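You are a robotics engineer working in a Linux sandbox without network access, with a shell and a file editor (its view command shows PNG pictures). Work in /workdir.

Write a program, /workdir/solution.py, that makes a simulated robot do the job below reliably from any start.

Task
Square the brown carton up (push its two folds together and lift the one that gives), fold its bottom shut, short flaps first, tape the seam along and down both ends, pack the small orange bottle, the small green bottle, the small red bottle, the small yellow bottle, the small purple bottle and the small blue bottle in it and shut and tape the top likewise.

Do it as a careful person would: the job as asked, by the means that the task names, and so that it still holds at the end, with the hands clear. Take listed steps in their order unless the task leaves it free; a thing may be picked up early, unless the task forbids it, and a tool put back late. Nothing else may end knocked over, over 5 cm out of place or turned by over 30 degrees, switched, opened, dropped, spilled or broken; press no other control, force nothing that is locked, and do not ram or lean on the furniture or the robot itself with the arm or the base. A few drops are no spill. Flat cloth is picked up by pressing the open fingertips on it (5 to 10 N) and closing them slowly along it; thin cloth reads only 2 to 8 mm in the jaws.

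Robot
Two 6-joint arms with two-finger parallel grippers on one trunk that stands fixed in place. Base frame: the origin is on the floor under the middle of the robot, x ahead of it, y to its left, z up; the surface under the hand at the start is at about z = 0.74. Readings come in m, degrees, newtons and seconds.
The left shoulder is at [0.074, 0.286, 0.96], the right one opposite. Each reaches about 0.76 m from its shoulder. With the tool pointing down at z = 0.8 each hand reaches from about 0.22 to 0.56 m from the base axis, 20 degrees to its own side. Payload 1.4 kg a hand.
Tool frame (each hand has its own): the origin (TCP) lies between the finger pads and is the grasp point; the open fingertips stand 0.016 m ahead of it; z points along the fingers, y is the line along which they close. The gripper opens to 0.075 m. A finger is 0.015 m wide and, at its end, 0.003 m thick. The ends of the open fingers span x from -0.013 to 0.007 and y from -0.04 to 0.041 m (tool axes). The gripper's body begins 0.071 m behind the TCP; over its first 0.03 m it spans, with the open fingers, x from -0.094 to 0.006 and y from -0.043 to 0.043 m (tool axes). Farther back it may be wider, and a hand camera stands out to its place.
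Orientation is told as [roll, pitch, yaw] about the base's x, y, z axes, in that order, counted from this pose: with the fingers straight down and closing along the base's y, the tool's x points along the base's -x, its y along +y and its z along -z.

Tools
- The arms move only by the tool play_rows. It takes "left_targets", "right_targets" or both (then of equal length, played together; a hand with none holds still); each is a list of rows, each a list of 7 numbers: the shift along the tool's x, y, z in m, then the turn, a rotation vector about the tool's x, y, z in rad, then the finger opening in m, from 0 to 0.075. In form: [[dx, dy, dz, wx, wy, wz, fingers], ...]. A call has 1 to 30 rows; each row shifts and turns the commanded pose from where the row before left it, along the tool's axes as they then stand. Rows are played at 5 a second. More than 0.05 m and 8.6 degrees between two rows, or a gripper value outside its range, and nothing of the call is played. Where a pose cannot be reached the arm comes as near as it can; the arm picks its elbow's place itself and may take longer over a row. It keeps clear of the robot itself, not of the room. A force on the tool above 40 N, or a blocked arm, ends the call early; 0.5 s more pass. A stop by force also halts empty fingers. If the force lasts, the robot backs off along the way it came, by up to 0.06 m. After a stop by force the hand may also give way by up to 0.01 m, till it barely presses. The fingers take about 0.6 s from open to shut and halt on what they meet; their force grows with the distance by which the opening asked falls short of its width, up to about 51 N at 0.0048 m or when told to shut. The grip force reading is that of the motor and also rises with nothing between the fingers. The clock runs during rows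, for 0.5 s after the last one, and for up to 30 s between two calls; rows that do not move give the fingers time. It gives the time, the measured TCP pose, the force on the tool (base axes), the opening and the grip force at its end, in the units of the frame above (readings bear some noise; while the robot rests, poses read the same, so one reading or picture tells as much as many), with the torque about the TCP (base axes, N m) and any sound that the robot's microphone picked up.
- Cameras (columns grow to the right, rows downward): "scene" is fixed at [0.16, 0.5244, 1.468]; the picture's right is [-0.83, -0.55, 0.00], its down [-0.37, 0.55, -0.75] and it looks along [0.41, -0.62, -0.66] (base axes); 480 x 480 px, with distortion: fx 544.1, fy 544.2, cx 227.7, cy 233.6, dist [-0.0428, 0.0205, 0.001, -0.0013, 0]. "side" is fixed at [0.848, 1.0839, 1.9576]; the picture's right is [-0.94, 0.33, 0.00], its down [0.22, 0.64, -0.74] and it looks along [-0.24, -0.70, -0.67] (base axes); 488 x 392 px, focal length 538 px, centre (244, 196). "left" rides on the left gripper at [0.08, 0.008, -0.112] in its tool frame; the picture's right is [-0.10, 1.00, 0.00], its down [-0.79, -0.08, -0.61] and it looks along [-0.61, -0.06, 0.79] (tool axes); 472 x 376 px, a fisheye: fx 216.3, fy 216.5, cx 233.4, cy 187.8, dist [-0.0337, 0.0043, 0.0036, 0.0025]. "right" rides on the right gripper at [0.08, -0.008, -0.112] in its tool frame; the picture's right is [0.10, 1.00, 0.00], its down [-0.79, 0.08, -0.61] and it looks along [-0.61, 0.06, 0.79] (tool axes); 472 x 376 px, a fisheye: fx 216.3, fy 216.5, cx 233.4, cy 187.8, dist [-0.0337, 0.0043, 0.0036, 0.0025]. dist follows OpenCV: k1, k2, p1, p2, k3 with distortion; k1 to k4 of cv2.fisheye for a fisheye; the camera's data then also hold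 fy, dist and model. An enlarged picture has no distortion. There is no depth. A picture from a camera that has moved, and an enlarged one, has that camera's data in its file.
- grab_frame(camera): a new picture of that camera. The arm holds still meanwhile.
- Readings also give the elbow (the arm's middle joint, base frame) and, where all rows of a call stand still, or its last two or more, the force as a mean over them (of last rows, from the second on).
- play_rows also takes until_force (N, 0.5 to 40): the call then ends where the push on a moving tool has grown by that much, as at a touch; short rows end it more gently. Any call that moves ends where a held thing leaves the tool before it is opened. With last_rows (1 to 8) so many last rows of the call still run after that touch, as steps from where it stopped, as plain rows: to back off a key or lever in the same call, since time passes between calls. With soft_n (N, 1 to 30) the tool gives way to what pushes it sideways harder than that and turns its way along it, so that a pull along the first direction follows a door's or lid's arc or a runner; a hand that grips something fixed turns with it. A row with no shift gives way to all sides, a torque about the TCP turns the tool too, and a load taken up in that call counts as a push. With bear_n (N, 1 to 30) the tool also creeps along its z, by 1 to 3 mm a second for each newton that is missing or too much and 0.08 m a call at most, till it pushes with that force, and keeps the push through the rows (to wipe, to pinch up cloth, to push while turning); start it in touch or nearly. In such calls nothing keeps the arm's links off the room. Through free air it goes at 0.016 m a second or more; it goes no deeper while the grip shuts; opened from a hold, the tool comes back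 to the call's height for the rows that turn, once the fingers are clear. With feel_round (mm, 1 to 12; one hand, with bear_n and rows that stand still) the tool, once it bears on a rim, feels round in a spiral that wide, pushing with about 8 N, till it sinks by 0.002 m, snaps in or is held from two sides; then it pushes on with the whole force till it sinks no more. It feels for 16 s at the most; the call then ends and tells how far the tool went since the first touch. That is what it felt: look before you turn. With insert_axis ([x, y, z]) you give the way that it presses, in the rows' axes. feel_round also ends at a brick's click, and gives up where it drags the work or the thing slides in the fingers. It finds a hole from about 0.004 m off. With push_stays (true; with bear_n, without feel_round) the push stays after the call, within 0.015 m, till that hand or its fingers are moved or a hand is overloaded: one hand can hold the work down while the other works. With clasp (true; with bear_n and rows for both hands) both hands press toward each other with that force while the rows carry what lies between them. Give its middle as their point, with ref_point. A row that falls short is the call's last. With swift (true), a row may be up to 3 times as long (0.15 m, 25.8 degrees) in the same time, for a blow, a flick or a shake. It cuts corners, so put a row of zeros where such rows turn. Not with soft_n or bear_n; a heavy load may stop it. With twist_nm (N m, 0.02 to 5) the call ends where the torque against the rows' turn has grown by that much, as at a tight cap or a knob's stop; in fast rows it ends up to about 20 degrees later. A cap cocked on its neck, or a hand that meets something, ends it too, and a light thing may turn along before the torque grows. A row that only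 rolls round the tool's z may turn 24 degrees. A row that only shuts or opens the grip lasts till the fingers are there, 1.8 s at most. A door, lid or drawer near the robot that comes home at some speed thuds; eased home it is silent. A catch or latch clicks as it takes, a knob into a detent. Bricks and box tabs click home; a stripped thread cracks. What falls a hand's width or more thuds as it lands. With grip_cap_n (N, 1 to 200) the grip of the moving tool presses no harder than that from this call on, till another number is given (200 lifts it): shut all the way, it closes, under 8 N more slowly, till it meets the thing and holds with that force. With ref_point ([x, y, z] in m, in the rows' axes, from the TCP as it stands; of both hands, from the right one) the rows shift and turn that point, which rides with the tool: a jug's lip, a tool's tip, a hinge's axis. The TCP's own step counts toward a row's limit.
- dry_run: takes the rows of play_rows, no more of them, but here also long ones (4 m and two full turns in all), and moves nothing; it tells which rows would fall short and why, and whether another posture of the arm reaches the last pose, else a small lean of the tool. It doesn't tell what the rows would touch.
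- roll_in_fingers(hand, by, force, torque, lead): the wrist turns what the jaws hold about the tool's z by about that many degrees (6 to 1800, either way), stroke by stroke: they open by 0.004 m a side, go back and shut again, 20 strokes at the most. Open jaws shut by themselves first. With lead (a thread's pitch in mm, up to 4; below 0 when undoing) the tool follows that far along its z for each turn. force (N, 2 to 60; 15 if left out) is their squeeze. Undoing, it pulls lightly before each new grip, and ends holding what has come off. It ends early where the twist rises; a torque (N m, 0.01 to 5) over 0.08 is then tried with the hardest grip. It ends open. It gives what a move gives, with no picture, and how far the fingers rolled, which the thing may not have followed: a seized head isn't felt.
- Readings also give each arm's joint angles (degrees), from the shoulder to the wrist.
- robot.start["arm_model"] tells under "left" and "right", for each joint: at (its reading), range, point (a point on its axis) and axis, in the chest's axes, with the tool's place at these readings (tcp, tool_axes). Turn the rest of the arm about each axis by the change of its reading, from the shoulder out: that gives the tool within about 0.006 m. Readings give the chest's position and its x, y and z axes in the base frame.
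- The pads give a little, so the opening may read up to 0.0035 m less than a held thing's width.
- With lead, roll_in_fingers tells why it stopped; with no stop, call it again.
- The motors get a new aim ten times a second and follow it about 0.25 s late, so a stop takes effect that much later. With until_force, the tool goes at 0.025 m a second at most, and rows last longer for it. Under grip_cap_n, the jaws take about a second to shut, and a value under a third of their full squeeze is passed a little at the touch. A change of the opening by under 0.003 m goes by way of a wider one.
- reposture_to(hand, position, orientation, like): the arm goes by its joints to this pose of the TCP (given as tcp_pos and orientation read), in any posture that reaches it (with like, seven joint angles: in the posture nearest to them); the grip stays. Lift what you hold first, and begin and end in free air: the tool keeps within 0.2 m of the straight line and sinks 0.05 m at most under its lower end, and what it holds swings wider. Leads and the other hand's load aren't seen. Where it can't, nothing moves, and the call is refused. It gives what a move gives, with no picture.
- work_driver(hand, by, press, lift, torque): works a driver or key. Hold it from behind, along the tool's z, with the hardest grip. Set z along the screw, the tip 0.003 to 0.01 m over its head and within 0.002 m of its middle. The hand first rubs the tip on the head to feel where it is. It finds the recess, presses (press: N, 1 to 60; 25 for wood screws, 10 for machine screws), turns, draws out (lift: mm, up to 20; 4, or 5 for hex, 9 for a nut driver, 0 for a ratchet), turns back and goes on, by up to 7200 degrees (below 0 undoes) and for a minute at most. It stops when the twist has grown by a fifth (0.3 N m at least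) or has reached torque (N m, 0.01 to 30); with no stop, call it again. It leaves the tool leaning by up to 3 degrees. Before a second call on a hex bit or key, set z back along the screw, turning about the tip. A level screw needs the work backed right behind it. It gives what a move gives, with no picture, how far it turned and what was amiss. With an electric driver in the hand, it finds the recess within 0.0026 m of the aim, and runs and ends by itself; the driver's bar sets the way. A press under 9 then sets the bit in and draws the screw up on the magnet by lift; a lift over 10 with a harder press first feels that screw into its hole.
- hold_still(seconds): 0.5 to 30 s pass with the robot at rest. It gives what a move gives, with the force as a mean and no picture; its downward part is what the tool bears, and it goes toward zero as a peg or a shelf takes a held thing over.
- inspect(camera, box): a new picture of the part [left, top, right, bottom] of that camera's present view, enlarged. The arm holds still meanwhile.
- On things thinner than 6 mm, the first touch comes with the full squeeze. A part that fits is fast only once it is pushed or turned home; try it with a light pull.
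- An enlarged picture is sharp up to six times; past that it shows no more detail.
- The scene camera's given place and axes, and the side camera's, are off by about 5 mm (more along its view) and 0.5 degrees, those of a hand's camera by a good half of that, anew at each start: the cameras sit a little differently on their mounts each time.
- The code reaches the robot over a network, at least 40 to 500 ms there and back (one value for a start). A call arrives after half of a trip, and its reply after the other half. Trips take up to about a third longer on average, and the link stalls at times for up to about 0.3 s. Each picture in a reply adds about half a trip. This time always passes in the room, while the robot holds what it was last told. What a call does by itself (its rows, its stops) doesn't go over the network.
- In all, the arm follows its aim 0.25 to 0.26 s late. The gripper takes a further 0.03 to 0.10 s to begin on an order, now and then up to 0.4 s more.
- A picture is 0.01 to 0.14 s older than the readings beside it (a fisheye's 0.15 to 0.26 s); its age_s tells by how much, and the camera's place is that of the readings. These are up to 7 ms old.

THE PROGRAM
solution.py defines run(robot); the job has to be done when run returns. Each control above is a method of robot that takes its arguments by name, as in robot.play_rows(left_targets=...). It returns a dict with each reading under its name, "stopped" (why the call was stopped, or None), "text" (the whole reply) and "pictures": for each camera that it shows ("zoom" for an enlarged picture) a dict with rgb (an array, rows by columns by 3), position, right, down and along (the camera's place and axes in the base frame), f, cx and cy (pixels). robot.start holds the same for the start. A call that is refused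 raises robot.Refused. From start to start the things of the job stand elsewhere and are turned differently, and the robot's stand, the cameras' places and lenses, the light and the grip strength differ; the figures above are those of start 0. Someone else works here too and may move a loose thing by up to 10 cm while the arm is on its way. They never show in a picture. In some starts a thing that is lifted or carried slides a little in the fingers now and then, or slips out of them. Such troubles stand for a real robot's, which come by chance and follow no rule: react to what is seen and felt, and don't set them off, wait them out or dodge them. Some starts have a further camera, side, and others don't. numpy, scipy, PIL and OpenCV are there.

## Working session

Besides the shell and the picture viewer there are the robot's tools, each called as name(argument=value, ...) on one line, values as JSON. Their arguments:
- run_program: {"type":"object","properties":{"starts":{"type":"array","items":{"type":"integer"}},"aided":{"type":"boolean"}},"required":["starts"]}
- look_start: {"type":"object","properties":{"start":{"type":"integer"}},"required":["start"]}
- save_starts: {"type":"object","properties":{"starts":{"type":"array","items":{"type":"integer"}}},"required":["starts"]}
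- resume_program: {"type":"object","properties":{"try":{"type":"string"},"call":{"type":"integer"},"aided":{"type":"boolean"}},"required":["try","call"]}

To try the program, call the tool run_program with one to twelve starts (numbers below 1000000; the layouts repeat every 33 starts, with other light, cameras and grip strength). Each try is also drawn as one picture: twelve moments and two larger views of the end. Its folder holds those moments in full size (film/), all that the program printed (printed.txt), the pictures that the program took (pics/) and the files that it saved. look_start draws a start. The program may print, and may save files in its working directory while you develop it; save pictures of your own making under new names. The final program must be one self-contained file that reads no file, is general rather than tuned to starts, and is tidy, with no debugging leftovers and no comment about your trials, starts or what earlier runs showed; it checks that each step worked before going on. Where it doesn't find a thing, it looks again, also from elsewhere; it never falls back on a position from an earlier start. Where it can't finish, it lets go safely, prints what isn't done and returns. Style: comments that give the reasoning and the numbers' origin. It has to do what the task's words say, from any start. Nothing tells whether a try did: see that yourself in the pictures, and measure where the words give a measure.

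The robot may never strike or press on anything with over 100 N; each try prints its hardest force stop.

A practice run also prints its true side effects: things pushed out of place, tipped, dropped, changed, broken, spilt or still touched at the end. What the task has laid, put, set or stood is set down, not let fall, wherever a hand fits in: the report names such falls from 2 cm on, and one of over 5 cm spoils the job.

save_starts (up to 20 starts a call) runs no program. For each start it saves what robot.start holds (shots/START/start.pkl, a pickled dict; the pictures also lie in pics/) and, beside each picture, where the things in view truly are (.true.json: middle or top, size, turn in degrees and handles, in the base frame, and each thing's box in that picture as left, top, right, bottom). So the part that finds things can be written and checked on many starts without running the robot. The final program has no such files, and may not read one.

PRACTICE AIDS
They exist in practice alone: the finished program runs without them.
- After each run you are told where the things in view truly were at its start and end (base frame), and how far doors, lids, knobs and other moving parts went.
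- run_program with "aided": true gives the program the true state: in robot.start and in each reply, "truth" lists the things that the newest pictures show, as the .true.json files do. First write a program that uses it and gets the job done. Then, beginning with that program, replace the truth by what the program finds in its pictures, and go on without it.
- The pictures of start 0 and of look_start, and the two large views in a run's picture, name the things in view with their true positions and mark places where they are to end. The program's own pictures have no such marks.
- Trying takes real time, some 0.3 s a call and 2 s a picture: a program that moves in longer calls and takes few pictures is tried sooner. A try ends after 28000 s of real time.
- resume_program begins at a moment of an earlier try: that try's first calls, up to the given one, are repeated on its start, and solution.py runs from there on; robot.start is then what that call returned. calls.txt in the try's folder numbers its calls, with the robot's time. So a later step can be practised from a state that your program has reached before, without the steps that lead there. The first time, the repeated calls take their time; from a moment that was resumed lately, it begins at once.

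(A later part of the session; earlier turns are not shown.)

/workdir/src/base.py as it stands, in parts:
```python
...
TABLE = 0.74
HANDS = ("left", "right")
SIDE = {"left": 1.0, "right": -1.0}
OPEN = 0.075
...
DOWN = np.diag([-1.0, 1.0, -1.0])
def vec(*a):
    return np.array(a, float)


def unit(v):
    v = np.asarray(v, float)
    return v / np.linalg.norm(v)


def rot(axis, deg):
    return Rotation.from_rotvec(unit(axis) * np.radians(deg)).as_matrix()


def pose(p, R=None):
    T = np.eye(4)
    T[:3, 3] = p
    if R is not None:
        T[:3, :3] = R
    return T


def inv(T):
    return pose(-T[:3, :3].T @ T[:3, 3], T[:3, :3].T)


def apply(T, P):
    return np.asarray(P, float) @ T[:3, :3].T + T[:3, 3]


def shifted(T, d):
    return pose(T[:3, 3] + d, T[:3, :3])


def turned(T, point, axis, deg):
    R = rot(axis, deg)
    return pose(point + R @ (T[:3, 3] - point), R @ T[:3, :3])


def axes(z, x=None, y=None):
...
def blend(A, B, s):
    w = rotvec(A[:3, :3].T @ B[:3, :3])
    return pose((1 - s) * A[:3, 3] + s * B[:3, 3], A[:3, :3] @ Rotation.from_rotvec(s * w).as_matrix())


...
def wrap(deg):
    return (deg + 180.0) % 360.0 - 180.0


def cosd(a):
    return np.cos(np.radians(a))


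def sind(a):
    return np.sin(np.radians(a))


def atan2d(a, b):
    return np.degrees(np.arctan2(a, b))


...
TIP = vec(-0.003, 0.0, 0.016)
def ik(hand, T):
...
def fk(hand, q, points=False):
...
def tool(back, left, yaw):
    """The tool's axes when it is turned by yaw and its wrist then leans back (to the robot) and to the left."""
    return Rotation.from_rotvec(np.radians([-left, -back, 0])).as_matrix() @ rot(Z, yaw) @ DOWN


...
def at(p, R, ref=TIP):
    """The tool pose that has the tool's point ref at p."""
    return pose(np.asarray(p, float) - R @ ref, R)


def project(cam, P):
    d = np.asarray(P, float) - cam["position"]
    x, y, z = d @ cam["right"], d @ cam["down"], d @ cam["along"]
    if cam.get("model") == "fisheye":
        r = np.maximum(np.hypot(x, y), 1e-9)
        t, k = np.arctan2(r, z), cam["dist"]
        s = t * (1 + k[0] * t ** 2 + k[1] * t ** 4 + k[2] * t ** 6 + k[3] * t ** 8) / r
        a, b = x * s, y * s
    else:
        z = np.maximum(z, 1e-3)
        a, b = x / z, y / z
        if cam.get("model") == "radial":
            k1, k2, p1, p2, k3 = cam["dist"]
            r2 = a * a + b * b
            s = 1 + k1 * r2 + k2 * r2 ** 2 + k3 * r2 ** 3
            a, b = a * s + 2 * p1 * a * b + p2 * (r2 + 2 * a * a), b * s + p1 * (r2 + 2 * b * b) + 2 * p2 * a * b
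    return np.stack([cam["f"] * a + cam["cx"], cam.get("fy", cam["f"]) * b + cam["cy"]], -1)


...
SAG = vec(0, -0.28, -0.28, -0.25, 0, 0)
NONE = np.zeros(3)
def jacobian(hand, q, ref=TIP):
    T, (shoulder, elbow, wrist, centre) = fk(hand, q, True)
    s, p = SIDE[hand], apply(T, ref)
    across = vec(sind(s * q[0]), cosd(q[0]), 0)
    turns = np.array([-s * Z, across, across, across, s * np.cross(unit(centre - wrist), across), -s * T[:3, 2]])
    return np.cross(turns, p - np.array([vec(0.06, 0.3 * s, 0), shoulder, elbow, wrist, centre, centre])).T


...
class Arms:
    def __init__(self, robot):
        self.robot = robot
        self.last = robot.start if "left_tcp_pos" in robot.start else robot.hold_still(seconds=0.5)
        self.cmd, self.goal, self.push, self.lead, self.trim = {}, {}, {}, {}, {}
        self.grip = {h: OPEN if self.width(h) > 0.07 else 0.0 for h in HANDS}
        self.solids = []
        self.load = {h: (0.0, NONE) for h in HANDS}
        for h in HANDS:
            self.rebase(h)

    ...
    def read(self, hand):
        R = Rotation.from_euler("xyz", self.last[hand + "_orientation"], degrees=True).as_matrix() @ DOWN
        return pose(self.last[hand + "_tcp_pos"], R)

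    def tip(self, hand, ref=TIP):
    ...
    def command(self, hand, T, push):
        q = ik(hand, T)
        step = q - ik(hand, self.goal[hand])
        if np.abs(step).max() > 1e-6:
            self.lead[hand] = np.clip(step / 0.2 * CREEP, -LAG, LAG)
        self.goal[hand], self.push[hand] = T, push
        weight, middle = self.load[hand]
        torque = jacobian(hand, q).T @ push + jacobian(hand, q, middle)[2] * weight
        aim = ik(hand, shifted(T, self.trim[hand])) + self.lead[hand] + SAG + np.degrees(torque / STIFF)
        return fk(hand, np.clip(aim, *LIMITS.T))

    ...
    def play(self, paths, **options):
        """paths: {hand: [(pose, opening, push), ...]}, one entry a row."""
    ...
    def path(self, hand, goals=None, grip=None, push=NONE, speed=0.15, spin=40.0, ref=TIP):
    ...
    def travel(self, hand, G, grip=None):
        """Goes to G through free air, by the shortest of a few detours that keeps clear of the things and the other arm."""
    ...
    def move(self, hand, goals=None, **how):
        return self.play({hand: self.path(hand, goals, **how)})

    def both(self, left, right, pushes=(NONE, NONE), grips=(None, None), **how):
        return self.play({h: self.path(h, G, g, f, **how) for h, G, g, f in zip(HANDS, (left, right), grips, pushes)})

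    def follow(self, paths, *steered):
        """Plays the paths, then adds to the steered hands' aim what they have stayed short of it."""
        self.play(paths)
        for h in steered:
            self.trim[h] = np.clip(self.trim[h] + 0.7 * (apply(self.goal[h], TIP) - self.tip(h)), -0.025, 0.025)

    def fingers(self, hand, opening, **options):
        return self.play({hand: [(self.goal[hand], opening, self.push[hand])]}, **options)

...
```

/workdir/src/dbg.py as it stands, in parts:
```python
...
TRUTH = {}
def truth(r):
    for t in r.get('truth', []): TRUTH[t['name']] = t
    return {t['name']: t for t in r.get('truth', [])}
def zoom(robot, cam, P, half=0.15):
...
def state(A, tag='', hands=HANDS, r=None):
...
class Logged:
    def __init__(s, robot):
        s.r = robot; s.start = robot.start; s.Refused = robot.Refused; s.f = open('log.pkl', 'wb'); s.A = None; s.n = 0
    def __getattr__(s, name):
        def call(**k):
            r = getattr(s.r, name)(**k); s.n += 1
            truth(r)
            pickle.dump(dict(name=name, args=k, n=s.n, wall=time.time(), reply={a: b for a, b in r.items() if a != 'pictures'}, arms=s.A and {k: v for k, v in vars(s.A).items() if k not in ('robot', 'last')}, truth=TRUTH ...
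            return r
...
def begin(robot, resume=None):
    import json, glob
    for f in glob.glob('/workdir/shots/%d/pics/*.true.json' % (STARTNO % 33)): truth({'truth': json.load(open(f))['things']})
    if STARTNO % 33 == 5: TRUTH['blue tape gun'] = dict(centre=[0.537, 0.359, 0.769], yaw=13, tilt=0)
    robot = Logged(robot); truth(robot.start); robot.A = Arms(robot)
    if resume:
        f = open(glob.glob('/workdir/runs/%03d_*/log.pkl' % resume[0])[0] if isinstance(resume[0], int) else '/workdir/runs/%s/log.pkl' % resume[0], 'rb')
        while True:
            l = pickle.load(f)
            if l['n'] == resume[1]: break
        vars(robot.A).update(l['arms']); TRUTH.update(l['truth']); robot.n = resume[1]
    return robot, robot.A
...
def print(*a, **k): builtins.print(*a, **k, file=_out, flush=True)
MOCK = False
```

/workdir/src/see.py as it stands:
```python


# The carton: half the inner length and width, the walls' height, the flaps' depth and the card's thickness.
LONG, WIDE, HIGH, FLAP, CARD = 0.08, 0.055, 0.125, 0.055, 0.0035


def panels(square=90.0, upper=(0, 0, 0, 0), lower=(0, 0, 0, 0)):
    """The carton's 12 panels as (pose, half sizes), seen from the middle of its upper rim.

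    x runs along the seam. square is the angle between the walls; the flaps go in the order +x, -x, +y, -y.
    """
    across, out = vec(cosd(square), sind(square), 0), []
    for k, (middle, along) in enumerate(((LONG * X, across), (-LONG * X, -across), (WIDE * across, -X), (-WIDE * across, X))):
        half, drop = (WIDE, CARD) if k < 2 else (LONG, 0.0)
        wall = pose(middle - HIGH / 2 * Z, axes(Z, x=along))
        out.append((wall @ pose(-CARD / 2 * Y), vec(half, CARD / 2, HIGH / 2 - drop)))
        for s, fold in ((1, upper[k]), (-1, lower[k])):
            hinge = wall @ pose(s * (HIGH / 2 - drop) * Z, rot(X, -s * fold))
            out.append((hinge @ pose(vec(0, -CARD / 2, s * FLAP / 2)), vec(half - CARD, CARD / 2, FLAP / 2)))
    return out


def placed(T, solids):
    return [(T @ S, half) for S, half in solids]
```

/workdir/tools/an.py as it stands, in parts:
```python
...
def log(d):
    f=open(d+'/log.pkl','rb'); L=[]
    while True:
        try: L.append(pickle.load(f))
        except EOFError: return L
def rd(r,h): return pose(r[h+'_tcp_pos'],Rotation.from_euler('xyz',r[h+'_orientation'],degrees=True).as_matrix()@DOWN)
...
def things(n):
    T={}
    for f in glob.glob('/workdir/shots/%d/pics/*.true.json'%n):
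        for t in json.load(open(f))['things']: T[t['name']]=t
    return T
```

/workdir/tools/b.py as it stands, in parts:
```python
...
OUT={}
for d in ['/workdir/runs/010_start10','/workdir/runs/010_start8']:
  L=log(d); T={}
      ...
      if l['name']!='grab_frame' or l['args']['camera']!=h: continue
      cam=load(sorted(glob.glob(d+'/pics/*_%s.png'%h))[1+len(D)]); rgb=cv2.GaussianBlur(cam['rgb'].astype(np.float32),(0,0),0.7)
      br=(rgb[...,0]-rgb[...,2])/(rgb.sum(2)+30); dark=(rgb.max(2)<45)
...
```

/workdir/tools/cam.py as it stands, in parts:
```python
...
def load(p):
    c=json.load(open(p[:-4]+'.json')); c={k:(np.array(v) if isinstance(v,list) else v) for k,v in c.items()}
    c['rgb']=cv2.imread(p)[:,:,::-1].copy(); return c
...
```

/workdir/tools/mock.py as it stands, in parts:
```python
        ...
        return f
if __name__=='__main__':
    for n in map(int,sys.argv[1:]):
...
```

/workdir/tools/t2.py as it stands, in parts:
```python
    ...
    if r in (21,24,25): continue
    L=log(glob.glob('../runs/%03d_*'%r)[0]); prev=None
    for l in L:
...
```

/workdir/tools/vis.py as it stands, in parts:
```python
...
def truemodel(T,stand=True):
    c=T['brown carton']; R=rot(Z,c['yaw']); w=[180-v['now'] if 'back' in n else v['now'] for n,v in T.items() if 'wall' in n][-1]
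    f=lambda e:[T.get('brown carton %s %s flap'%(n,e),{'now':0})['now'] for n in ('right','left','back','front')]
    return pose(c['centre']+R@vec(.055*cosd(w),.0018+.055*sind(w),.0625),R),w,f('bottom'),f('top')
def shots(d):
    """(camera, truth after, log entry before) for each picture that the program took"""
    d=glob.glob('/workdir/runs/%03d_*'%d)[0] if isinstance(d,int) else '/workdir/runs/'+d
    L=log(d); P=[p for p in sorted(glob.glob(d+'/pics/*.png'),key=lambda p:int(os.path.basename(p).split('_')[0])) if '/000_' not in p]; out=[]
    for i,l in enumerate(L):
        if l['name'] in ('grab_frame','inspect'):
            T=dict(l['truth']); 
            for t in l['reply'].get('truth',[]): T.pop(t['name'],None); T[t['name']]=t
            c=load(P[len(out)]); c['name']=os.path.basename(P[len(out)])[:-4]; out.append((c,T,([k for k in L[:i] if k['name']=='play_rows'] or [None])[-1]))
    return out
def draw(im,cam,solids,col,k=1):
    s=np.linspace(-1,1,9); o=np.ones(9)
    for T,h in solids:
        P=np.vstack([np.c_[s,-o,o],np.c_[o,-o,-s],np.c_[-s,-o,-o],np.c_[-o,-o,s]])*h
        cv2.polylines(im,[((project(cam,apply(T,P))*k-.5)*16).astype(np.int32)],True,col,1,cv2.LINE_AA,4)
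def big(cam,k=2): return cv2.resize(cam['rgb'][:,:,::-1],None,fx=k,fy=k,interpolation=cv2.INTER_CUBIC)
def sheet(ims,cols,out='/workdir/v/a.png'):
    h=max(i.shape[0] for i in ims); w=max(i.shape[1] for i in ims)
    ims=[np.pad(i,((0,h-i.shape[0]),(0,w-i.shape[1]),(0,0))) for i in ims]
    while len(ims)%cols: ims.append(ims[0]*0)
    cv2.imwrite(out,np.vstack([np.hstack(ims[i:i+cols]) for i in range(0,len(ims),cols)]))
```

View /workdir/v/a.png

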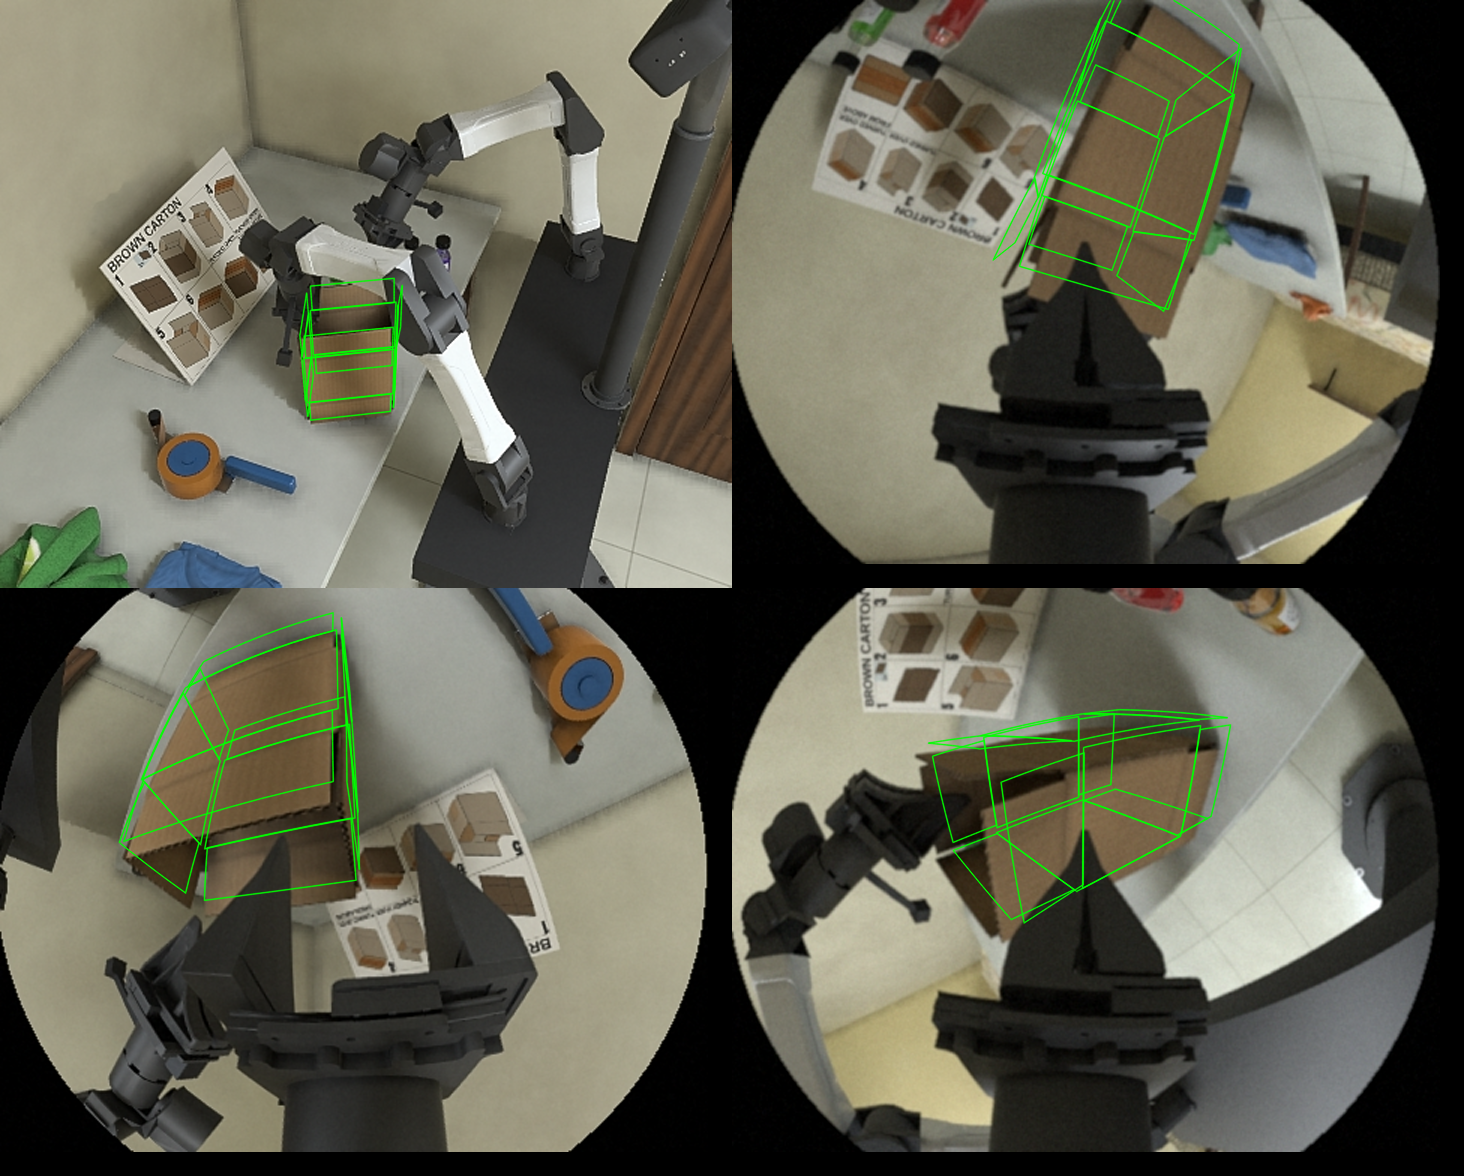

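```bash
cd /workdir/tools && cat >> vis.py <<'E'
PARTS={'brown carton':(0,0),'brown carton back wall':(.11,0),'brown carton left wall':(-.025,0),'brown carton right wall':(.135,0)}
for e,s in (('bottom',-1),('top',1)):
    for n,u,v in (('front',0,.0903),('back',.11,.0903),('left',-.025,.0868),('right',.135,.0868)): PARTS['brown carton %s %s flap'%(n,e)]=(u,s*v)
def flat(n):
    T=things(n); a=np.array([complex(*PARTS[k]) for k in T if k in PARTS]); b=np.array([complex(*T[k]['centre'][:2]) for k in T if k in PARTS])
    r=((b-b.mean())*np.conj(a-a.mean())).sum(); r/=abs(r); o=b.mean()-r*a.mean()
    return pose(vec(o.real,o.imag,TABLE),rot(Z,np.degrees(np.angle(r))))
def start(n): return pickle.load(open('/workdir/shots/%d/start.pkl'%n,'rb'))
E
python3 -c "
from vis import *
ims=[]
for n in range(33):
    S=start(n); F=flat(n); s='%2d'%n
    for k in ('scene','left'):
        cam=S['pictures'][k]
        for P in ([(u,v,.009) for u in np.linspace(-.05,.16,12) for v in np.linspace(-.09,.09,12)],[(u,.15,0) for u in np.linspace(-.05,.16,12)]+[(-.11,v,0) for v in np.linspace(-.09,.09,12)]):
            q=project(cam,apply(F,P)).astype(int); q=q[(q>0).all(1)&(q<[470,374]).all(1)]
            m=np.median(cam['rgb'][q[:,1],q[:,0]],0) if len(q) else np.ones(3); s+=' | %3d %5.2f %5.2f'%(m[1],np.log(m[0]/m[1]),np.log(m[1]/m[2]))
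    m=S['pictures']['left']['rgb'][345:372,215:255].reshape(-1,3).mean(0); s+=' body %s'%m.round()
    if n%2==0: print(s)
"
```

```text
 0 |  80  0.22  0.39 | 136 -0.02  0.08 |  88  0.23  0.40 | 150  0.00  0.10 body [56. 55. 54.]
 2 | 101  0.22  0.38 | 168 -0.02  0.06 |  80  0.19  0.34 | 126 -0.04  0.06 body [57. 60. 62.]
 4 | 104  0.25  0.34 | 150  0.02  0.05 |  96  0.19  0.34 | 130  0.01  0.08 body [56. 59. 61.]
 6 |  88  0.22  0.36 | 124  0.00  0.08 |  67  0.28  0.40 |  96  0.06  0.10 body [56. 53. 53.]
 8 |  88  0.23  0.40 | 122  0.00  0.13 |  81  0.20  0.42 | 105  0.00  0.13 body [54. 56. 53.]
10 |  90  0.25  0.37 | 127  0.03  0.10 |  88  0.24  0.37 | 115  0.00  0.09 body [65. 65. 65.]
12 | 114  0.24  0.39 | 171  0.01  0.09 | 104  0.26  0.42 | 150  0.02  0.12 body [76. 75. 72.]
14 | 113  0.25  0.36 | 174  0.03  0.06 |  92  0.24  0.35 | 133  0.00  0.06 body [61. 61. 62.]
16 |  84  0.24  0.37 | 141  0.01  0.05 |  98  0.26  0.37 | 136  0.05  0.11 body [57. 56. 56.]
18 | 112  0.25  0.39 | 185  0.02  0.09 | 109  0.34  0.43 | 148  0.20  0.20 body [66. 57. 48.]
20 | 117  0.21  0.33 | 204 -0.03  0.02 |  90  0.19  0.33 | 164 -0.05  0.01 body [41. 42. 42.]
22 | 105  0.25  0.46 | 182  0.01  0.11 |  85  0.25  0.46 | 124  0.08  0.14 body [72. 71. 66.]
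24 |  81  0.27  0.41 | 126  0.05  0.09 |  78  0.25  0.42 | 124  0.03  0.10 body [50. 48. 46.]
26 |  90  0.24  0.39 | 130  0.01  0.09 |  90  0.23  0.37 | 136  0.01  0.08 body [54. 54. 53.]
28 | 100  0.22  0.33 | 157 -0.01  0.03 | 102  0.23  0.33 | 160  0.00  0.04 body [75. 75. 80.]
30 |  83  0.28  0.43 | 113  0.05  0.16 |  87  0.23  0.37 | 127 -0.00  0.09 body [39. 38. 35.]
32 | 107  0.27  0.41 | 184  0.03  0.08 | 112  0.21  0.39 | 191 -0.02  0.06 body [69. 71. 68.]
```

```bash
cd /workdir && cat >> src/see.py <<'E'


def ramp(a, low, high):
    return np.clip((a - low) / (high - low), 0, 1)


def sample(image, q):
    q = (q - 0.5).astype(np.float32)
    return cv2.remap(image, q[..., 0], q[..., 1], cv2.INTER_LINEAR)


def sorted_out(cam):
    """Adds to a picture its log brightness, where it shows card, and where it shows anything but the dark hands."""
    r, g, b = np.log(cv2.GaussianBlur(cam["rgb"].astype(np.float32), (0, 0), 0.7) + 3).transpose(2, 0, 1)
    card = ramp(r - g, 0.05, 0.2) * ramp(r - g, 0.45, 0.36) * ramp(np.abs(g - b - 0.08 - 1.25 * (r - g)), 0.25, 0.15)
    dark = cv2.morphologyEx(np.uint8((g < np.log(70)) & (r - b < 0.25)), cv2.MORPH_OPEN, np.ones((5, 5)))
    return dict(cam, light=g, card=card, clear=np.float32(1 - cv2.dilate(dark, np.ones((5, 5)), borderValue=1)))


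def first_hit(eye, P, solids):
    """For the rays from eye through P: how far they go, and which solid they meet."""
    rays = (P - eye) / np.linalg.norm(P - eye, axis=1, keepdims=True)
    depth = np.full((len(solids), len(P)), 9.0)
    for d, (T, half) in zip(depth, solids):
        ends = (np.array([-half, half])[:, None] - apply(inv(T), eye)) / (rays @ T[:3, :3] + 1e-12)
        near, far = ends.min(0).max(1), ends.max(0).min(1)
        d[(near < far) & (near > 0)] = near[(near < far) & (near > 0)]
    return depth.min(0), depth.argmin(0)


# Points along the edges of a panel's two faces, in shares of its half sizes, and the edges' directions.
EDGES = np.array([(s, face, end, 1, 0, 0) for s in np.linspace(-0.9, 0.9, 10) for face in (-1, 1) for end in (-1, 1)] +
                 [(end, face, s, 0, 0, 1) for s in np.linspace(-0.85, 0.85, 7) for face in (-1, 1) for end in (-1, 1)])


def edge_points(solids):
    return np.vstack([apply(T, EDGES[:, :3] * half) for T, half in solids])


def edge_offsets(cam, solids, reach):
    """Looks for the solids' edges in a picture: which points show, their normals, how far off they lie, how surely."""
    P, eye = edge_points(solids), cam["position"]
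    far = np.linalg.norm(P - eye, axis=1)
    aside = np.cross(P - eye, np.vstack([EDGES[:, 3:] @ T[:3, :3].T for T, _ in solids]))
    aside *= (1.5 * far / cam["f"] / (np.linalg.norm(aside, axis=1) + 1e-9))[:, None]
    (da, a), (db, b) = first_hit(eye, P - aside, solids), first_hit(eye, P + aside, solids)
    facing = np.array([T[:3, 1] for T, _ in solids])
    outline = (db > 8) * 1.0 - (da > 8)
    inner = (np.maximum(da, db) < 8) & (a != b) & ((np.abs(da - db) > 0.03) | (np.abs((facing[a] * facing[b]).sum(1)) < 0.8))
    shown = np.flatnonzero(((outline != 0) | inner & (reach < 3)) & (first_hit(eye, P, solids)[0] > far - 0.001))
    q, outline = project(cam, P[shown]), outline[shown, None]
    normal = project(cam, (P + aside)[shown]) - q
    normal /= np.linalg.norm(normal, axis=1, keepdims=True) + 1e-9
    steps = np.arange(-2.5 * reach, 2.5 * reach + 0.1, 0.5)

    def across(image, shift):
        return sample(cam[image], q[:, None] + (steps[:, None] + shift) * normal[:, None])

    edge = np.where(outline, ramp(outline * (across("card", -1.2) - across("card", 1.2)), 0.2, 0.8),
                    0.5 * ramp(np.abs(across("light", -1) - across("light", 1)), 0.08, 0.4))
    edge = edge ** 2 * across("clear", 0) * np.exp(-0.5 * (steps / reach) ** 2)
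    total = edge.sum(1)
    seen = (outline[:, 0] != 0) & (across("clear", 0).min(1) > 0.5)
    return shown, normal, edge @ steps / (total + 1e-9), total / (total + 0.7), seen
E
cat > tools/t.py <<'E'
from vis import *
import time
def corrected(cam,name,T,e):
    if name in HANDS: M=fk(name,ik(name,T)+e)@inv(fk(name,ik(name,T)))
    else: M=pose(cam['position']+e[:3]/100,Rotation.from_rotvec(np.radians(e[3:])).as_matrix())@pose(-cam['position'])
    return dict(cam,position=apply(M,cam['position']),**{k:M[:3,:3]@cam[k] for k in ('right','down','along')})
def fitcam(c,name,T,S,sig=3):
    c=sorted_out(c); e=np.zeros(6); P=edge_points(S)
    for reach in (14,10,7,5,3.5,2.5,1.8,1.3,1.3):
        cam=corrected(c,name,T,e); i,n,d,w,seen=edge_offsets(cam,S,reach); q=project(cam,P[i])
        J=np.array([((project(corrected(c,name,T,e+.1*k),P[i])-q)*n).sum(1)/.1 for k in np.eye(6)]).T
        W=w/(2*reach)**2; e=e+np.linalg.solve(J.T@(W[:,None]*J)+np.eye(6)/sig**2,J.T@(W*d)-e/sig**2)
    return e,corrected(c,name,T,e),(w[seen]>.4).mean(),seen.sum(),np.sqrt((w*d*d).sum()/w.sum())
if __name__=='__main__':
  ims=[]
  for c,T,l in shots(29)[:3]+shots(27)[:3]:
    name=c['name'].split('_')[1]; K,*m=truemodel(T); S=placed(K,panels(*m)); H=rd(l['reply'],name) if name in HANDS else None
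    t=time.time(); e,cam,*r=fitcam(c,name,H,S); print(c['name'],e.round(1),np.round(r,2),'%.2f s'%(time.time()-t),H is None or ((apply(fk(name,ik(name,H)+e),TIP)-apply(H,TIP))*1000).round())
    im=big(c,1); draw(im,cam,S,(0,255,0),1); ims.append(im)
    if len(ims) in (1,3): ims.append(np.uint8(np.dstack([cam['clear']*90,cam['card']*255,cam['card']*255])))
  sheet(ims,4)
E
cd tools; python3 t.py
```

```text
114_side [-0.7 -1.  -0.6  0.2 -0.8 -0.6] [  0.94 125.     0.54] 0.09 s True
118_right [-0.6  0.1  2.1 -0.4  0.  -2.9] [  0.79 111.     0.59] 0.09 s [  1. -12. -13.]
131_left [-3.2  3.1 -2.8  4.5 -3.2 -2.6] [ 0.68 94.    0.76] 0.08 s [-0. 15. -8.]
101_left [ 0.1  1.4 -1.1  2.5  1.2 -0.8] [  0.87 165.     0.51] 0.08 s [-4.  5. -6.]
116_right [-0.5 -0.   2.6 -0.9  0.8 -2.5] [  0.78 128.     0.68] 0.08 s [  2. -13. -11.]
128_left [-2.5  1.9 -1.4  2.9 -2.3 -1.1] [  0.73 115.     0.74] 0.09 s [-1. 14. -8.]
```

View /workdir/v/a.png

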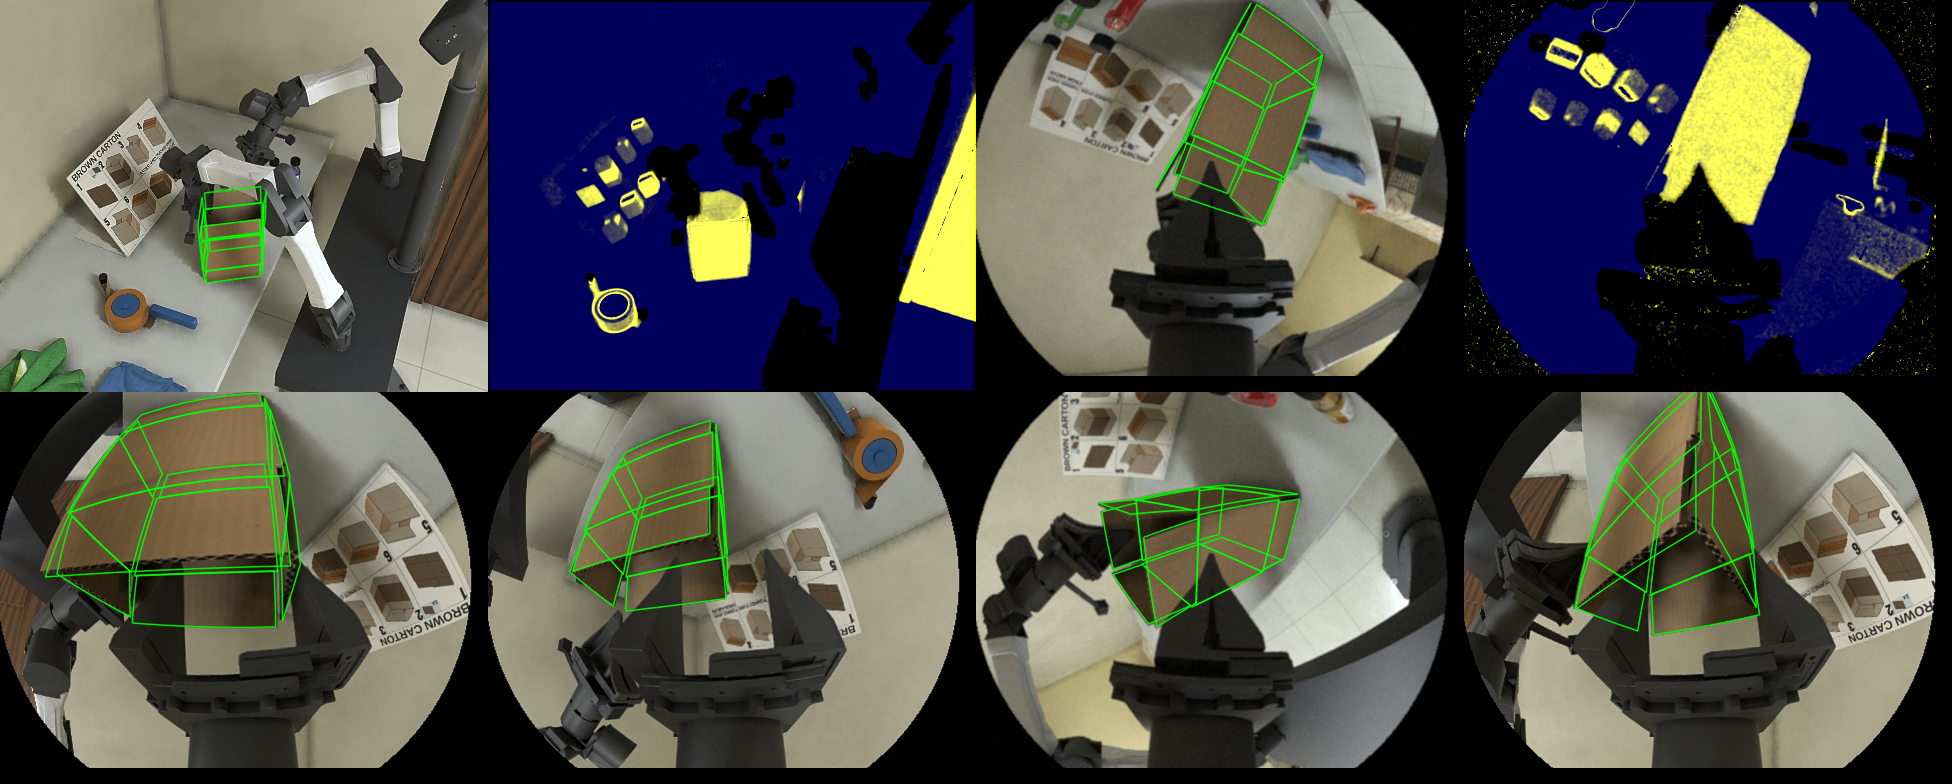

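```bash
cd /workdir/tools && cp t.py fitc.py && cat > t.py <<'E'
from fitc import *
from scipy.optimize import least_squares
def flatmodel(F,w=2): return placed(F@pose(vec(.055*cosd(w),-.0625,.0035+.055*sind(w)),rot(X,90)),panels(w))
OUT={}
for d in ['010_start10','010_start8']:
    S=flatmodel(flat(int(d[9:]))); P=edge_points(S); L=log('../runs/'+d)
    for h in HANDS:
        D=[]; pics=sorted(glob.glob('../runs/'+d+'/pics/*_%s.png'%h))[1:]
        for i,l in enumerate(L):
            if l['name']!='grab_frame' or l['args']['camera']!=h: continue
            c=load(pics.pop(0)); prev=[k for k in L[:i] if k['name']=='play_rows'][-1]; H=rd(prev['reply'],h)
            e,cam,ok,n,rms=fitcam(c,h,H,S)
            if ok>.7 and n>80:
                i,nn,dd,w,_=edge_offsets(cam,S,1.3); q=project(cam,P[i]); J=np.array([((project(corrected(c,h,H,e+.1*k),P[i])-q)*nn).sum(1)/.1 for k in np.eye(6)]+[((project(dict(cam,position=cam['position']+H[:3,:3]@k*.001),P[i])-q)*nn).sum(1) for k in np.eye(3)]).T
                D.append(dict(e=e,q=ik(h,H),J=J*np.sqrt(w)[:,None],H=H))
        OUT[d,h]=D; print(d,h,len(D))
def grav(h,q):
    T,(sh,el,wr,w)=fk(h,q,True); out=unit((sh-vec(.06,.3*SIDE[h],.96))); g=jacobian(h,q,vec(-.04,0,-.11))[2]*-9
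    g[1]+=((el-sh)@out)*(7+12)+((wr-el)@out)*8; g[2]+=((wr-el)@out)*8
    return g
for use in ('none','flex','play','both'):
    def model(x,k,h,d):
        g=grav(h,d['q']); return np.r_[x[12+9*k:18+9*k]+x[:6]*g*(use in('flex','both'))+x[6:12]*np.tanh(g/.05)*(use in('play','both')),x[18+9*k:21+9*k]]
    def res(x): return np.concatenate([d['J']@(model(x,k,h,d)-np.r_[d['e'],0,0,0]) for k,((s,h),D) in enumerate(OUT.items()) for d in D]+[x*2])
    r=least_squares(res,np.zeros(48),loss='soft_l1',max_nfev=8); x=r.x; print(use,'%.2f'%np.abs(r.fun).mean(),x[:6].round(2),x[6:12].round(2))
print(x[12:].reshape(4,9).round(1))
E
python3 t.py
```

```text
010_start10 left 17
010_start10 right 21
010_start8 left 19
010_start8 right 22
none 0.60 [0. 0. 0. 0. 0. 0.] [0. 0. 0. 0. 0. 0.]
flex 0.94 [ 0.    0.05 -0.25  0.83  0.15  0.  ] [ 0.  0. -0.  0. -0.  0.]
play 0.77 [0. 0. 0. 0. 0. 0.] [ 0.   -0.01 -0.16  0.16 -0.01  0.54]
both 0.91 [ 0.    0.05 -0.28  0.37  0.45  0.  ] [-0.   -0.09  0.12  0.28 -0.1   0.  ]
[[ 0.2 -0.7 -0.2 -0.2 -0.6 -1.3 -0.   0.3 -0.4]
 [-0.1  0.   0.4 -0.1 -0.7  0.7  0.3  0.3  0.1]
 [-0.2 -0.1 -0.1 -0.1 -0.8  0.8 -0.   0.1 -0.4]
 [ 0.5  0.7 -0.  -0.8 -0.   2.2  0.3 -0.3  0.2]]
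```

```bash
cd /workdir/tools && python3 - <<'E'
s=open('t.py').read()
s=s.replace("""r=least_squares(res,np.zeros(48),loss='soft_l1',max_nfev=8); x=r.x; print(use,'%.2f'%np.abs(r.fun).mean()""","""x=np.zeros(48); r0=res(x); M=np.array([res(k)-r0 for k in np.eye(48)]).T
    for _ in range(15): w=(1+((M@x+r0)/.5)**2)**-.25; w[-48:]=1; x=np.linalg.lstsq(M*w[:,None],-r0*w)[0]
    print(use,'%.2f'%np.abs(M@x+r0).mean()""")
open('t.py','w').write(s)
E
python3 t.py
```

```text
010_start10 left 17
010_start10 right 21
010_start8 left 19
010_start8 right 22
none 0.63 [-0. -0. -0. -0. -0. -0.] [-0. -0. -0. -0. -0. -0.]
flex 0.58 [-0.    0.12 -0.07  0.77  0.79  0.94] [-0. -0. -0. -0.  0. -0.]
play 0.63 [-0. -0. -0. -0. -0. -0.] [-0.    0.    0.16  0.11  0.01  0.3 ]
both 0.58 [-0.    0.14 -0.12  0.74  0.92  0.02] [-0.   -1.43  1.27  0.07 -0.04  0.46]
[[ 0.2 -0.8  0.1 -2.1 -1.4 -1.4  1.   3.1 -6.4]
 [-0.3 -0.7  0.7 -1.5 -1.   0.8  1.2  0.2  3.7]
 [-0.2 -0.5  0.6 -2.3 -1.4  1.4  1.2  1.2 -6.5]
 [ 0.2  0.5 -0.2 -2.1 -0.5  2.4  0.4 -1.8  2.3]]
```

```bash
cd /workdir && python3 - <<'E'
s=open('src/base.py').read()
s=s.replace("""        self.solids = []
""","""        self.solids = []
        self.off = {h: np.zeros(6) for h in HANDS}
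""")
s=s.replace("""        return pose(self.last[hand + "_tcp_pos"], R)
""","""        return fk(hand, ik(hand, pose(self.last[hand + "_tcp_pos"], R)) + self.off[hand])

    def correct(self, hand, off):
        \"\"\"Takes a new estimate of how far the joints truly are from their readings; the arm stays where it is.\"\"\"
        self.goal[hand] = fk(hand, ik(hand, self.goal[hand]) + off - self.off[hand])
        self.off[hand] = off
""")
s=s.replace("+ self.lead[hand] + SAG + np","- self.off[hand] + self.lead[hand] + SAG + np")
open('src/base.py','w').write(s)
s=open('src/dbg.py').read()
s=s.replace("truth=TRUTH), s.f)","truth=TRUTH, sight=s.S and {k: v for k, v in vars(s.S).items() if k not in ('arms', 'views')}), s.f)").replace("s.A = None;","s.A = s.S = None;")
s=s.replace("robot.A = Arms(robot)","robot.A = Arms(robot); robot.S = Sight(robot.A)").replace("TRUTH.update(l['truth']);","TRUTH.update(l['truth']); vars(robot.S).update(l.get('sight') or {});")
s=s.replace("for t in r.get('truth', []): TRUTH[t['name']] = t","for t in r.get('truth', []): TRUTH.pop(t['name'], None); TRUTH[t['name']] = t")
s+='''
def skew(): return ([90] + [180 - v['now'] if 'back' in n else v['now'] for n, v in TRUTH.items() if 'wall' in n])[-1]
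def rim():
    c = TRUTH['brown carton']; R = rot(Z, c['yaw']); w = skew()
    return pose(c['centre'] + R @ vec(0.055 * cosd(w), 0.0018 + 0.055 * sind(w), 0.0625), R)
def report(S, cams, good):
    W = S.solids(); c = TRUTH.get('brown carton', dict(centre=NONE, yaw=0)); T = min((W[6][0], W[9][0]), key=lambda T: np.linalg.norm(T[:3, 3] - c['centre']))
    print('  look#%d %s q%s K(%.3f %.3f %.3f; %.0f) %s err(%.0f %.0f %.0f; %.0f)' % (S.arms.robot.n, ''.join(n[0] for n in cams), np.round(good, 2), *S.rim[:3, 3], atan2d(S.rim[1, 0], S.rim[0, 0]), ' '.join('%.0f' % a for a in S.angles), *(T[:3, 3] - c['centre']) * 1000, wrap(2 * (atan2d(T[1, 0], T[0, 0]) - c['yaw'])) / 2),
          *[S.arms.off[n].round(1) for n in cams if n in HANDS])
    s = np.linspace(-1, 1, 9); o = np.ones(9); P = np.vstack([np.c_[s, -o, o], np.c_[o, -o, -s], np.c_[-s, -o, -o], np.c_[-o, -o, s]])
    for n, cam in cams.items():
        im = cam['rgb'][:, :, ::-1].copy()
        for T, h in W: cv2.polylines(im, [((project(cam, apply(T, P * h)) - .5) * 16).astype(np.int32)], True, (0, 255, 0), 1, cv2.LINE_AA, 4)
        cv2.imwrite('L%03d_%s.png' % (S.arms.robot.n, n), cv2.addWeighted(im, 0.45, cam['rgb'][:, :, ::-1].copy(), 0.55, 0))
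'''
open('src/dbg.py','w').write(s)
E
cat >> src/see.py <<'E'


CAMERAS = ("scene",) + HANDS


def nudged(T, e):
    """T, shifted by e[:3] (cm) and turned about its own origin by e[3:] (degrees)."""
    return pose(T[:3, 3] + e[:3] / 100, Rotation.from_rotvec(np.radians(e[3:6])).as_matrix() @ T[:3, :3])


class Sight:
    """Keeps track of the carton, and of how far the three cameras are from where they are said to be."""

    def __init__(self, arms):
        self.arms = arms
        self.rim, self.angles = np.eye(4), np.zeros(9)
        self.scene_off = np.zeros(6)
        self.doubt = np.diag(np.r_[np.full(6, 0.5), np.full(12, 1.5)] ** 2)

    def solids(self, change=np.zeros(15)):
        a = self.angles + change[6:]
        return placed(nudged(self.rim, change), panels(a[0], a[1:5], a[5:]))

    def corrected(self, name, cam, change=np.zeros(6)):
        if name in HANDS:
            q = ik(name, self.arms.read(name))
            M = fk(name, q + change) @ inv(fk(name, q - self.arms.off[name]))
        else:
            M = nudged(pose(cam["position"]), self.scene_off + change) @ pose(-np.asarray(cam["position"]))
        return dict(cam, position=apply(M, cam["position"]), **{k: M[:3, :3] @ cam[k] for k in ("right", "down", "along")})

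    def picture(self, name):
        return sorted_out(self.arms.robot.grab_frame(camera=name)["pictures"][name])

    def look(self, *names, shift=1.5, turn=6.0, angles=(4, 4, 4, 4, 4, 1, 1, 1, 1), lift=0.1):
        """Fits the carton to new pictures. The numbers say how far it may be from the last estimate (cm, degrees)."""
        if MOCK: self.arms.solids = self.solids(); self.arms.robot.n += len(names); return 1.0  # DBG
        views = {n: self.picture(n) for n in names}
        prior = np.diag(np.r_[shift, shift, lift, 5 * lift, 5 * lift, turn, angles, np.zeros(18)] ** 2 + 1e-6)
        # An arm's error changes with its posture and with the play in its joints.
        prior[15:, 15:] = self.doubt + np.diag(np.r_[np.zeros(6), np.tile(vec(0.3, 0.3, 0.3, 0.8, 0.8, 0.8), 2)] ** 2 * np.repeat([n in names for n in CAMERAS], 6))
        prior, x = np.linalg.inv(prior), np.zeros(33)
        for reach in (14, 10, 7, 5, 3.5, 2.5, 1.8, 1.3):
            solids = self.solids(x[:15])
            P = edge_points(solids)
            moved = [edge_points(self.solids(x[:15] + 0.05 * k)) for k in np.eye(15)]
            H, g, cams, good = prior.copy(), -prior @ x, {}, []
            for name, view in views.items():
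                own = slice(15 + 6 * CAMERAS.index(name), 21 + 6 * CAMERAS.index(name))
                cam = cams[name] = self.corrected(name, view, x[own])
                i, normal, offset, weight, seen = edge_offsets(cam, solids, reach)
                q, J = project(cam, P[i]), np.zeros((33, len(i)))
                J[:15] = [((project(cam, M[i]) - q) * normal).sum(1) / 0.05 for M in moved]
                J[own] = [((project(self.corrected(name, view, x[own] + 0.05 * k), P[i]) - q) * normal).sum(1) / 0.05 for k in np.eye(6)]
                good.append((weight[seen] > 0.4).sum() / (seen.sum() + 5))
                weight = weight / (1 + reach) ** 2
                H, g = H + J * weight @ J.T, g + J * weight @ offset
            x = x + np.linalg.solve(H, g)
        self.rim, self.angles = nudged(self.rim, x), self.angles + x[6:15]
        self.scene_off, self.doubt = self.scene_off + x[15:21], np.linalg.inv(H)[15:, 15:]
        for h, change in zip(HANDS, x[21:].reshape(2, 6)):
            self.arms.correct(h, self.arms.off[h] + change)
        self.arms.solids = self.solids()
        report(self, cams, good)  # DBG
        return max(good)
E
cat > src/e11.py <<'E'

def onflap(K, n, a, along, rho=.04):
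    n = vec(*n); h = .08 * n - .004 * Z if n[0] else .055 * n
    return apply(K, h + rho * (Z * cosd(a) - n * sind(a)) + .0035 * (n * cosd(a) + Z * sind(a)) + along * (Y if n[0] else X))
def flapnormal(K, n, a): return K[:3, :3] @ (n * cosd(a) + Z * sind(a))
def flapforce(K, n, a, rho=0.04):
    return -(0.15 if n[0] else 0.23) / rho * np.clip(a / 15, 0, 1) * flapnormal(K, n, a)
def touch(p, R, normal, y=0.0):
    """The pose in which the fingertip's foremost corner is at p on a face."""
    return at(p, R, TIP + vec(-0.007 * np.tanh(4 * normal @ R[:, 0]), y, 0))
def level(f): return f * vec(1, 1, 0)
def endwall(S, s):
    """The rim as it would be if the carton were squared about one end wall."""
    return turned(S.rim, apply(S.rim, s * LONG * X), Z, S.angles[0] - 90)
def shut(robot, A, S):
    RL = rot(X, 28) @ axes(-Z, x=-Y); R1 = tool(58, -26, 40); R2 = tool(0, -52, -40)
    G = at(vec(-0.082, -0.004, 0.016), RL)
    A.travel('left', endwall(S, -1) @ G @ pose(-0.08 * Z), 0.06); S.look('scene', 'left')
    T = endwall(S, -1) @ G
    A.move('left', [T @ pose(-0.06 * Z), T], speed=0.08); A.fingers('left', 0); state(A, 'held', ['left'])
    K = pose(vec(0.41, 0.09, 0.921), rot(Z, -160)); u, v = K[:3, 0], K[:3, 1]
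    A.move('left', [shifted(T, 0.01 * Z), shifted(K @ G, 0.01 * Z), K @ G], speed=0.06); state(A, 'placed', ['left'])
    S.rim = K @ G @ inv(T) @ S.rim; A.solids = S.solids()
    R = lambda a: touch(onflap(blend(endwall(S, 1), endwall(S, -1), min(a / 50, 1)), X, a, 0.026, 0.038), R1, flapnormal(K, X, a))
    A.travel('right', shifted(R(0), 0.04 * u), 0); S.look('scene', 'right')
    A.move('right', [shifted(R(0), 0.025 * u), shifted(R(0), 0.003 * u)], speed=0.06); state(A, 'ready'); T = A.goal['left']
    for aa in np.arange(5, 101, 5).reshape(4, -1):
        aa = np.minimum(aa, 92)
        A.follow({'left': [(T, 0, -level(flapforce(K, X, a, 0.038))) for a in aa], 'right': [(R(a), 0, flapforce(K, X, a, 0.038)) for a in aa]}, *HANDS); state(A, 'short1')
        if not MOCK and (skew() < 70 or TRUTH['brown carton right bottom flap']['now'] < aa[-1] - 30): raise Trouble
    A.trim['left'] = NONE; S.rim = endwall(S, -1); S.angles[:2] = 90
    L = lambda a, rho=0.042: at(onflap(S.rim, -X, a, -0.004, rho) + 0.0375 * u + 0.003 * Z * sind(a), S.rim[:3, :3] @ RL)
    A.follow({'left': [(T, OPEN, NONE)] * 3, 'right': A.path('right', push=A.push['right'])}, 'right')
    A.move('left', shifted(L(0), -0.018 * u), speed=0.08); S.look('left', shift=0.7, turn=4); state(A, 'ready2'); T = A.goal['right']
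    A.move('left', L(0), speed=0.06)
    for aa in np.arange(5, 101, 5).reshape(4, -1):
        aa = np.minimum(aa, 93)
        A.follow({'left': [(L(a), OPEN, flapforce(K, -X, a) - 1.5 * cosd(a) * Z) for a in aa], 'right': [(T, 0, flapforce(K, X, 90, 0.038) - 0.8 * level(flapforce(K, -X, a))) for a in aa]}, *HANDS); state(A, 'short2')
        if not MOCK and (skew() < 70 or TRUTH['brown carton left bottom flap']['now'] < aa[-1] - 30): raise Trouble
    zoom(robot, 'side', K[:3, 3], 0.2); S.angles[2] = 90; T = A.goal['left']
    if not MOCK and min(TRUTH['brown carton %s bottom flap' % h]['now'] for h in HANDS) < 70: return
    B = lambda a: touch(onflap(S.rim, Y, a, 0.0, 0.04), R2, flapnormal(K, Y, a))
    A.trim['right'] = NONE
    A.follow({'left': A.path('left', push=-7 * Z), 'right': A.path('right', [shifted(R(92), 0.02 * Z), at(apply(K, vec(0.11, 0.03, 0.04)), R1)])}, 'left')
    A.follow({'left': A.path('left', push=-7 * Z)}, 'left')
    A.solids = S.solids(); A.travel('right', shifted(B(0), 0.04 * v)); S.look('right', shift=0.7, turn=4); A.move('right', [shifted(B(0), 0.025 * v), B(0)], speed=0.06); state(A, 'round'); T = A.goal['left']
    for aa in np.arange(3, 46, 3).reshape(3, -1):
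        A.follow({'left': [(T, OPEN, -7 * Z - 0.9 * level(flapforce(K, Y, a))) for a in aa], 'right': [(B(a), 0, flapforce(K, Y, a)) for a in aa]}, *HANDS); state(A, 'far')
    zoom(robot, 'side', K[:3, 3], 0.2)
    if not MOCK and TRUTH['brown carton back bottom flap']['now'] < 30: return
    A.trim['left'] = NONE
    A.both(None, None, (-6 * Z, -6 * Z - 1.5 * v)); A.move('left', T @ pose(-0.09 * Z), speed=0.08); state(A, 'out')
    A.play({'right': [(B(a), 0, -6 * Z - 2 * v * cosd(a)) for a in range(50, 91, 8)]}); A.trim['right'] = NONE; A.move('right', push=-12 * Z); state(A, 'far90')
    RN = K[:3, :3] @ rot(X, 55) @ axes(-Z, x=-Y); S.angles[3] = 90
    N = lambda a: touch(onflap(S.rim, -Y, a, -0.012), RN, flapnormal(K, -Y, a))
    A.solids = S.solids(); A.travel('left', shifted(N(0), -0.04 * v), 0); S.look('left', shift=1, turn=4); A.move('left', [shifted(N(0), -0.025 * v), N(0)], speed=0.06); T = A.goal['right']
    for aa in np.arange(5, 91, 5).reshape(3, -1):
        A.follow({'left': [(N(a), 0, flapforce(K, -Y, a)) for a in aa], 'right': [(T, 0, -12 * Z - 0.6 * level(flapforce(K, -Y, a))) for a in aa]}, 'left'); state(A, 'near')
    zoom(robot, 'side', K[:3, 3], 0.2); robot.hold_still(seconds=3)
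    A.trim['left'] = NONE
    A.both([N(70), N(45), shifted(N(30), 0.03 * Z)], [B(70), B(45), shifted(B(30), 0.03 * Z)], speed=0.05); state(A, 'free')
    S.angles[3:5] = 50; A.solids = S.solids()
    A.travel('left', at(vec(0.3, 0.42, 0.95), DOWN)); S.look('scene', 'right'); A.fingers('left', OPEN); state(A, 'end', [])
def run(robot):
    robot, A = begin(robot, (26, 68)); S = robot.S
    try:
        A.fingers('left', 0.06); S.rim = rim(); S.angles[0] = 80; A.solids = S.solids()
        shut(robot, A, S)
    except Trouble: zoom(robot, 'side', vec(0.42, 0.09, 0.9), 0.2)
E
tools/mk base.py see.py dbg.py e11.py && cd tools && python3 mock.py 26
```

```text
mock 26 ok 83 s 109 calls
```

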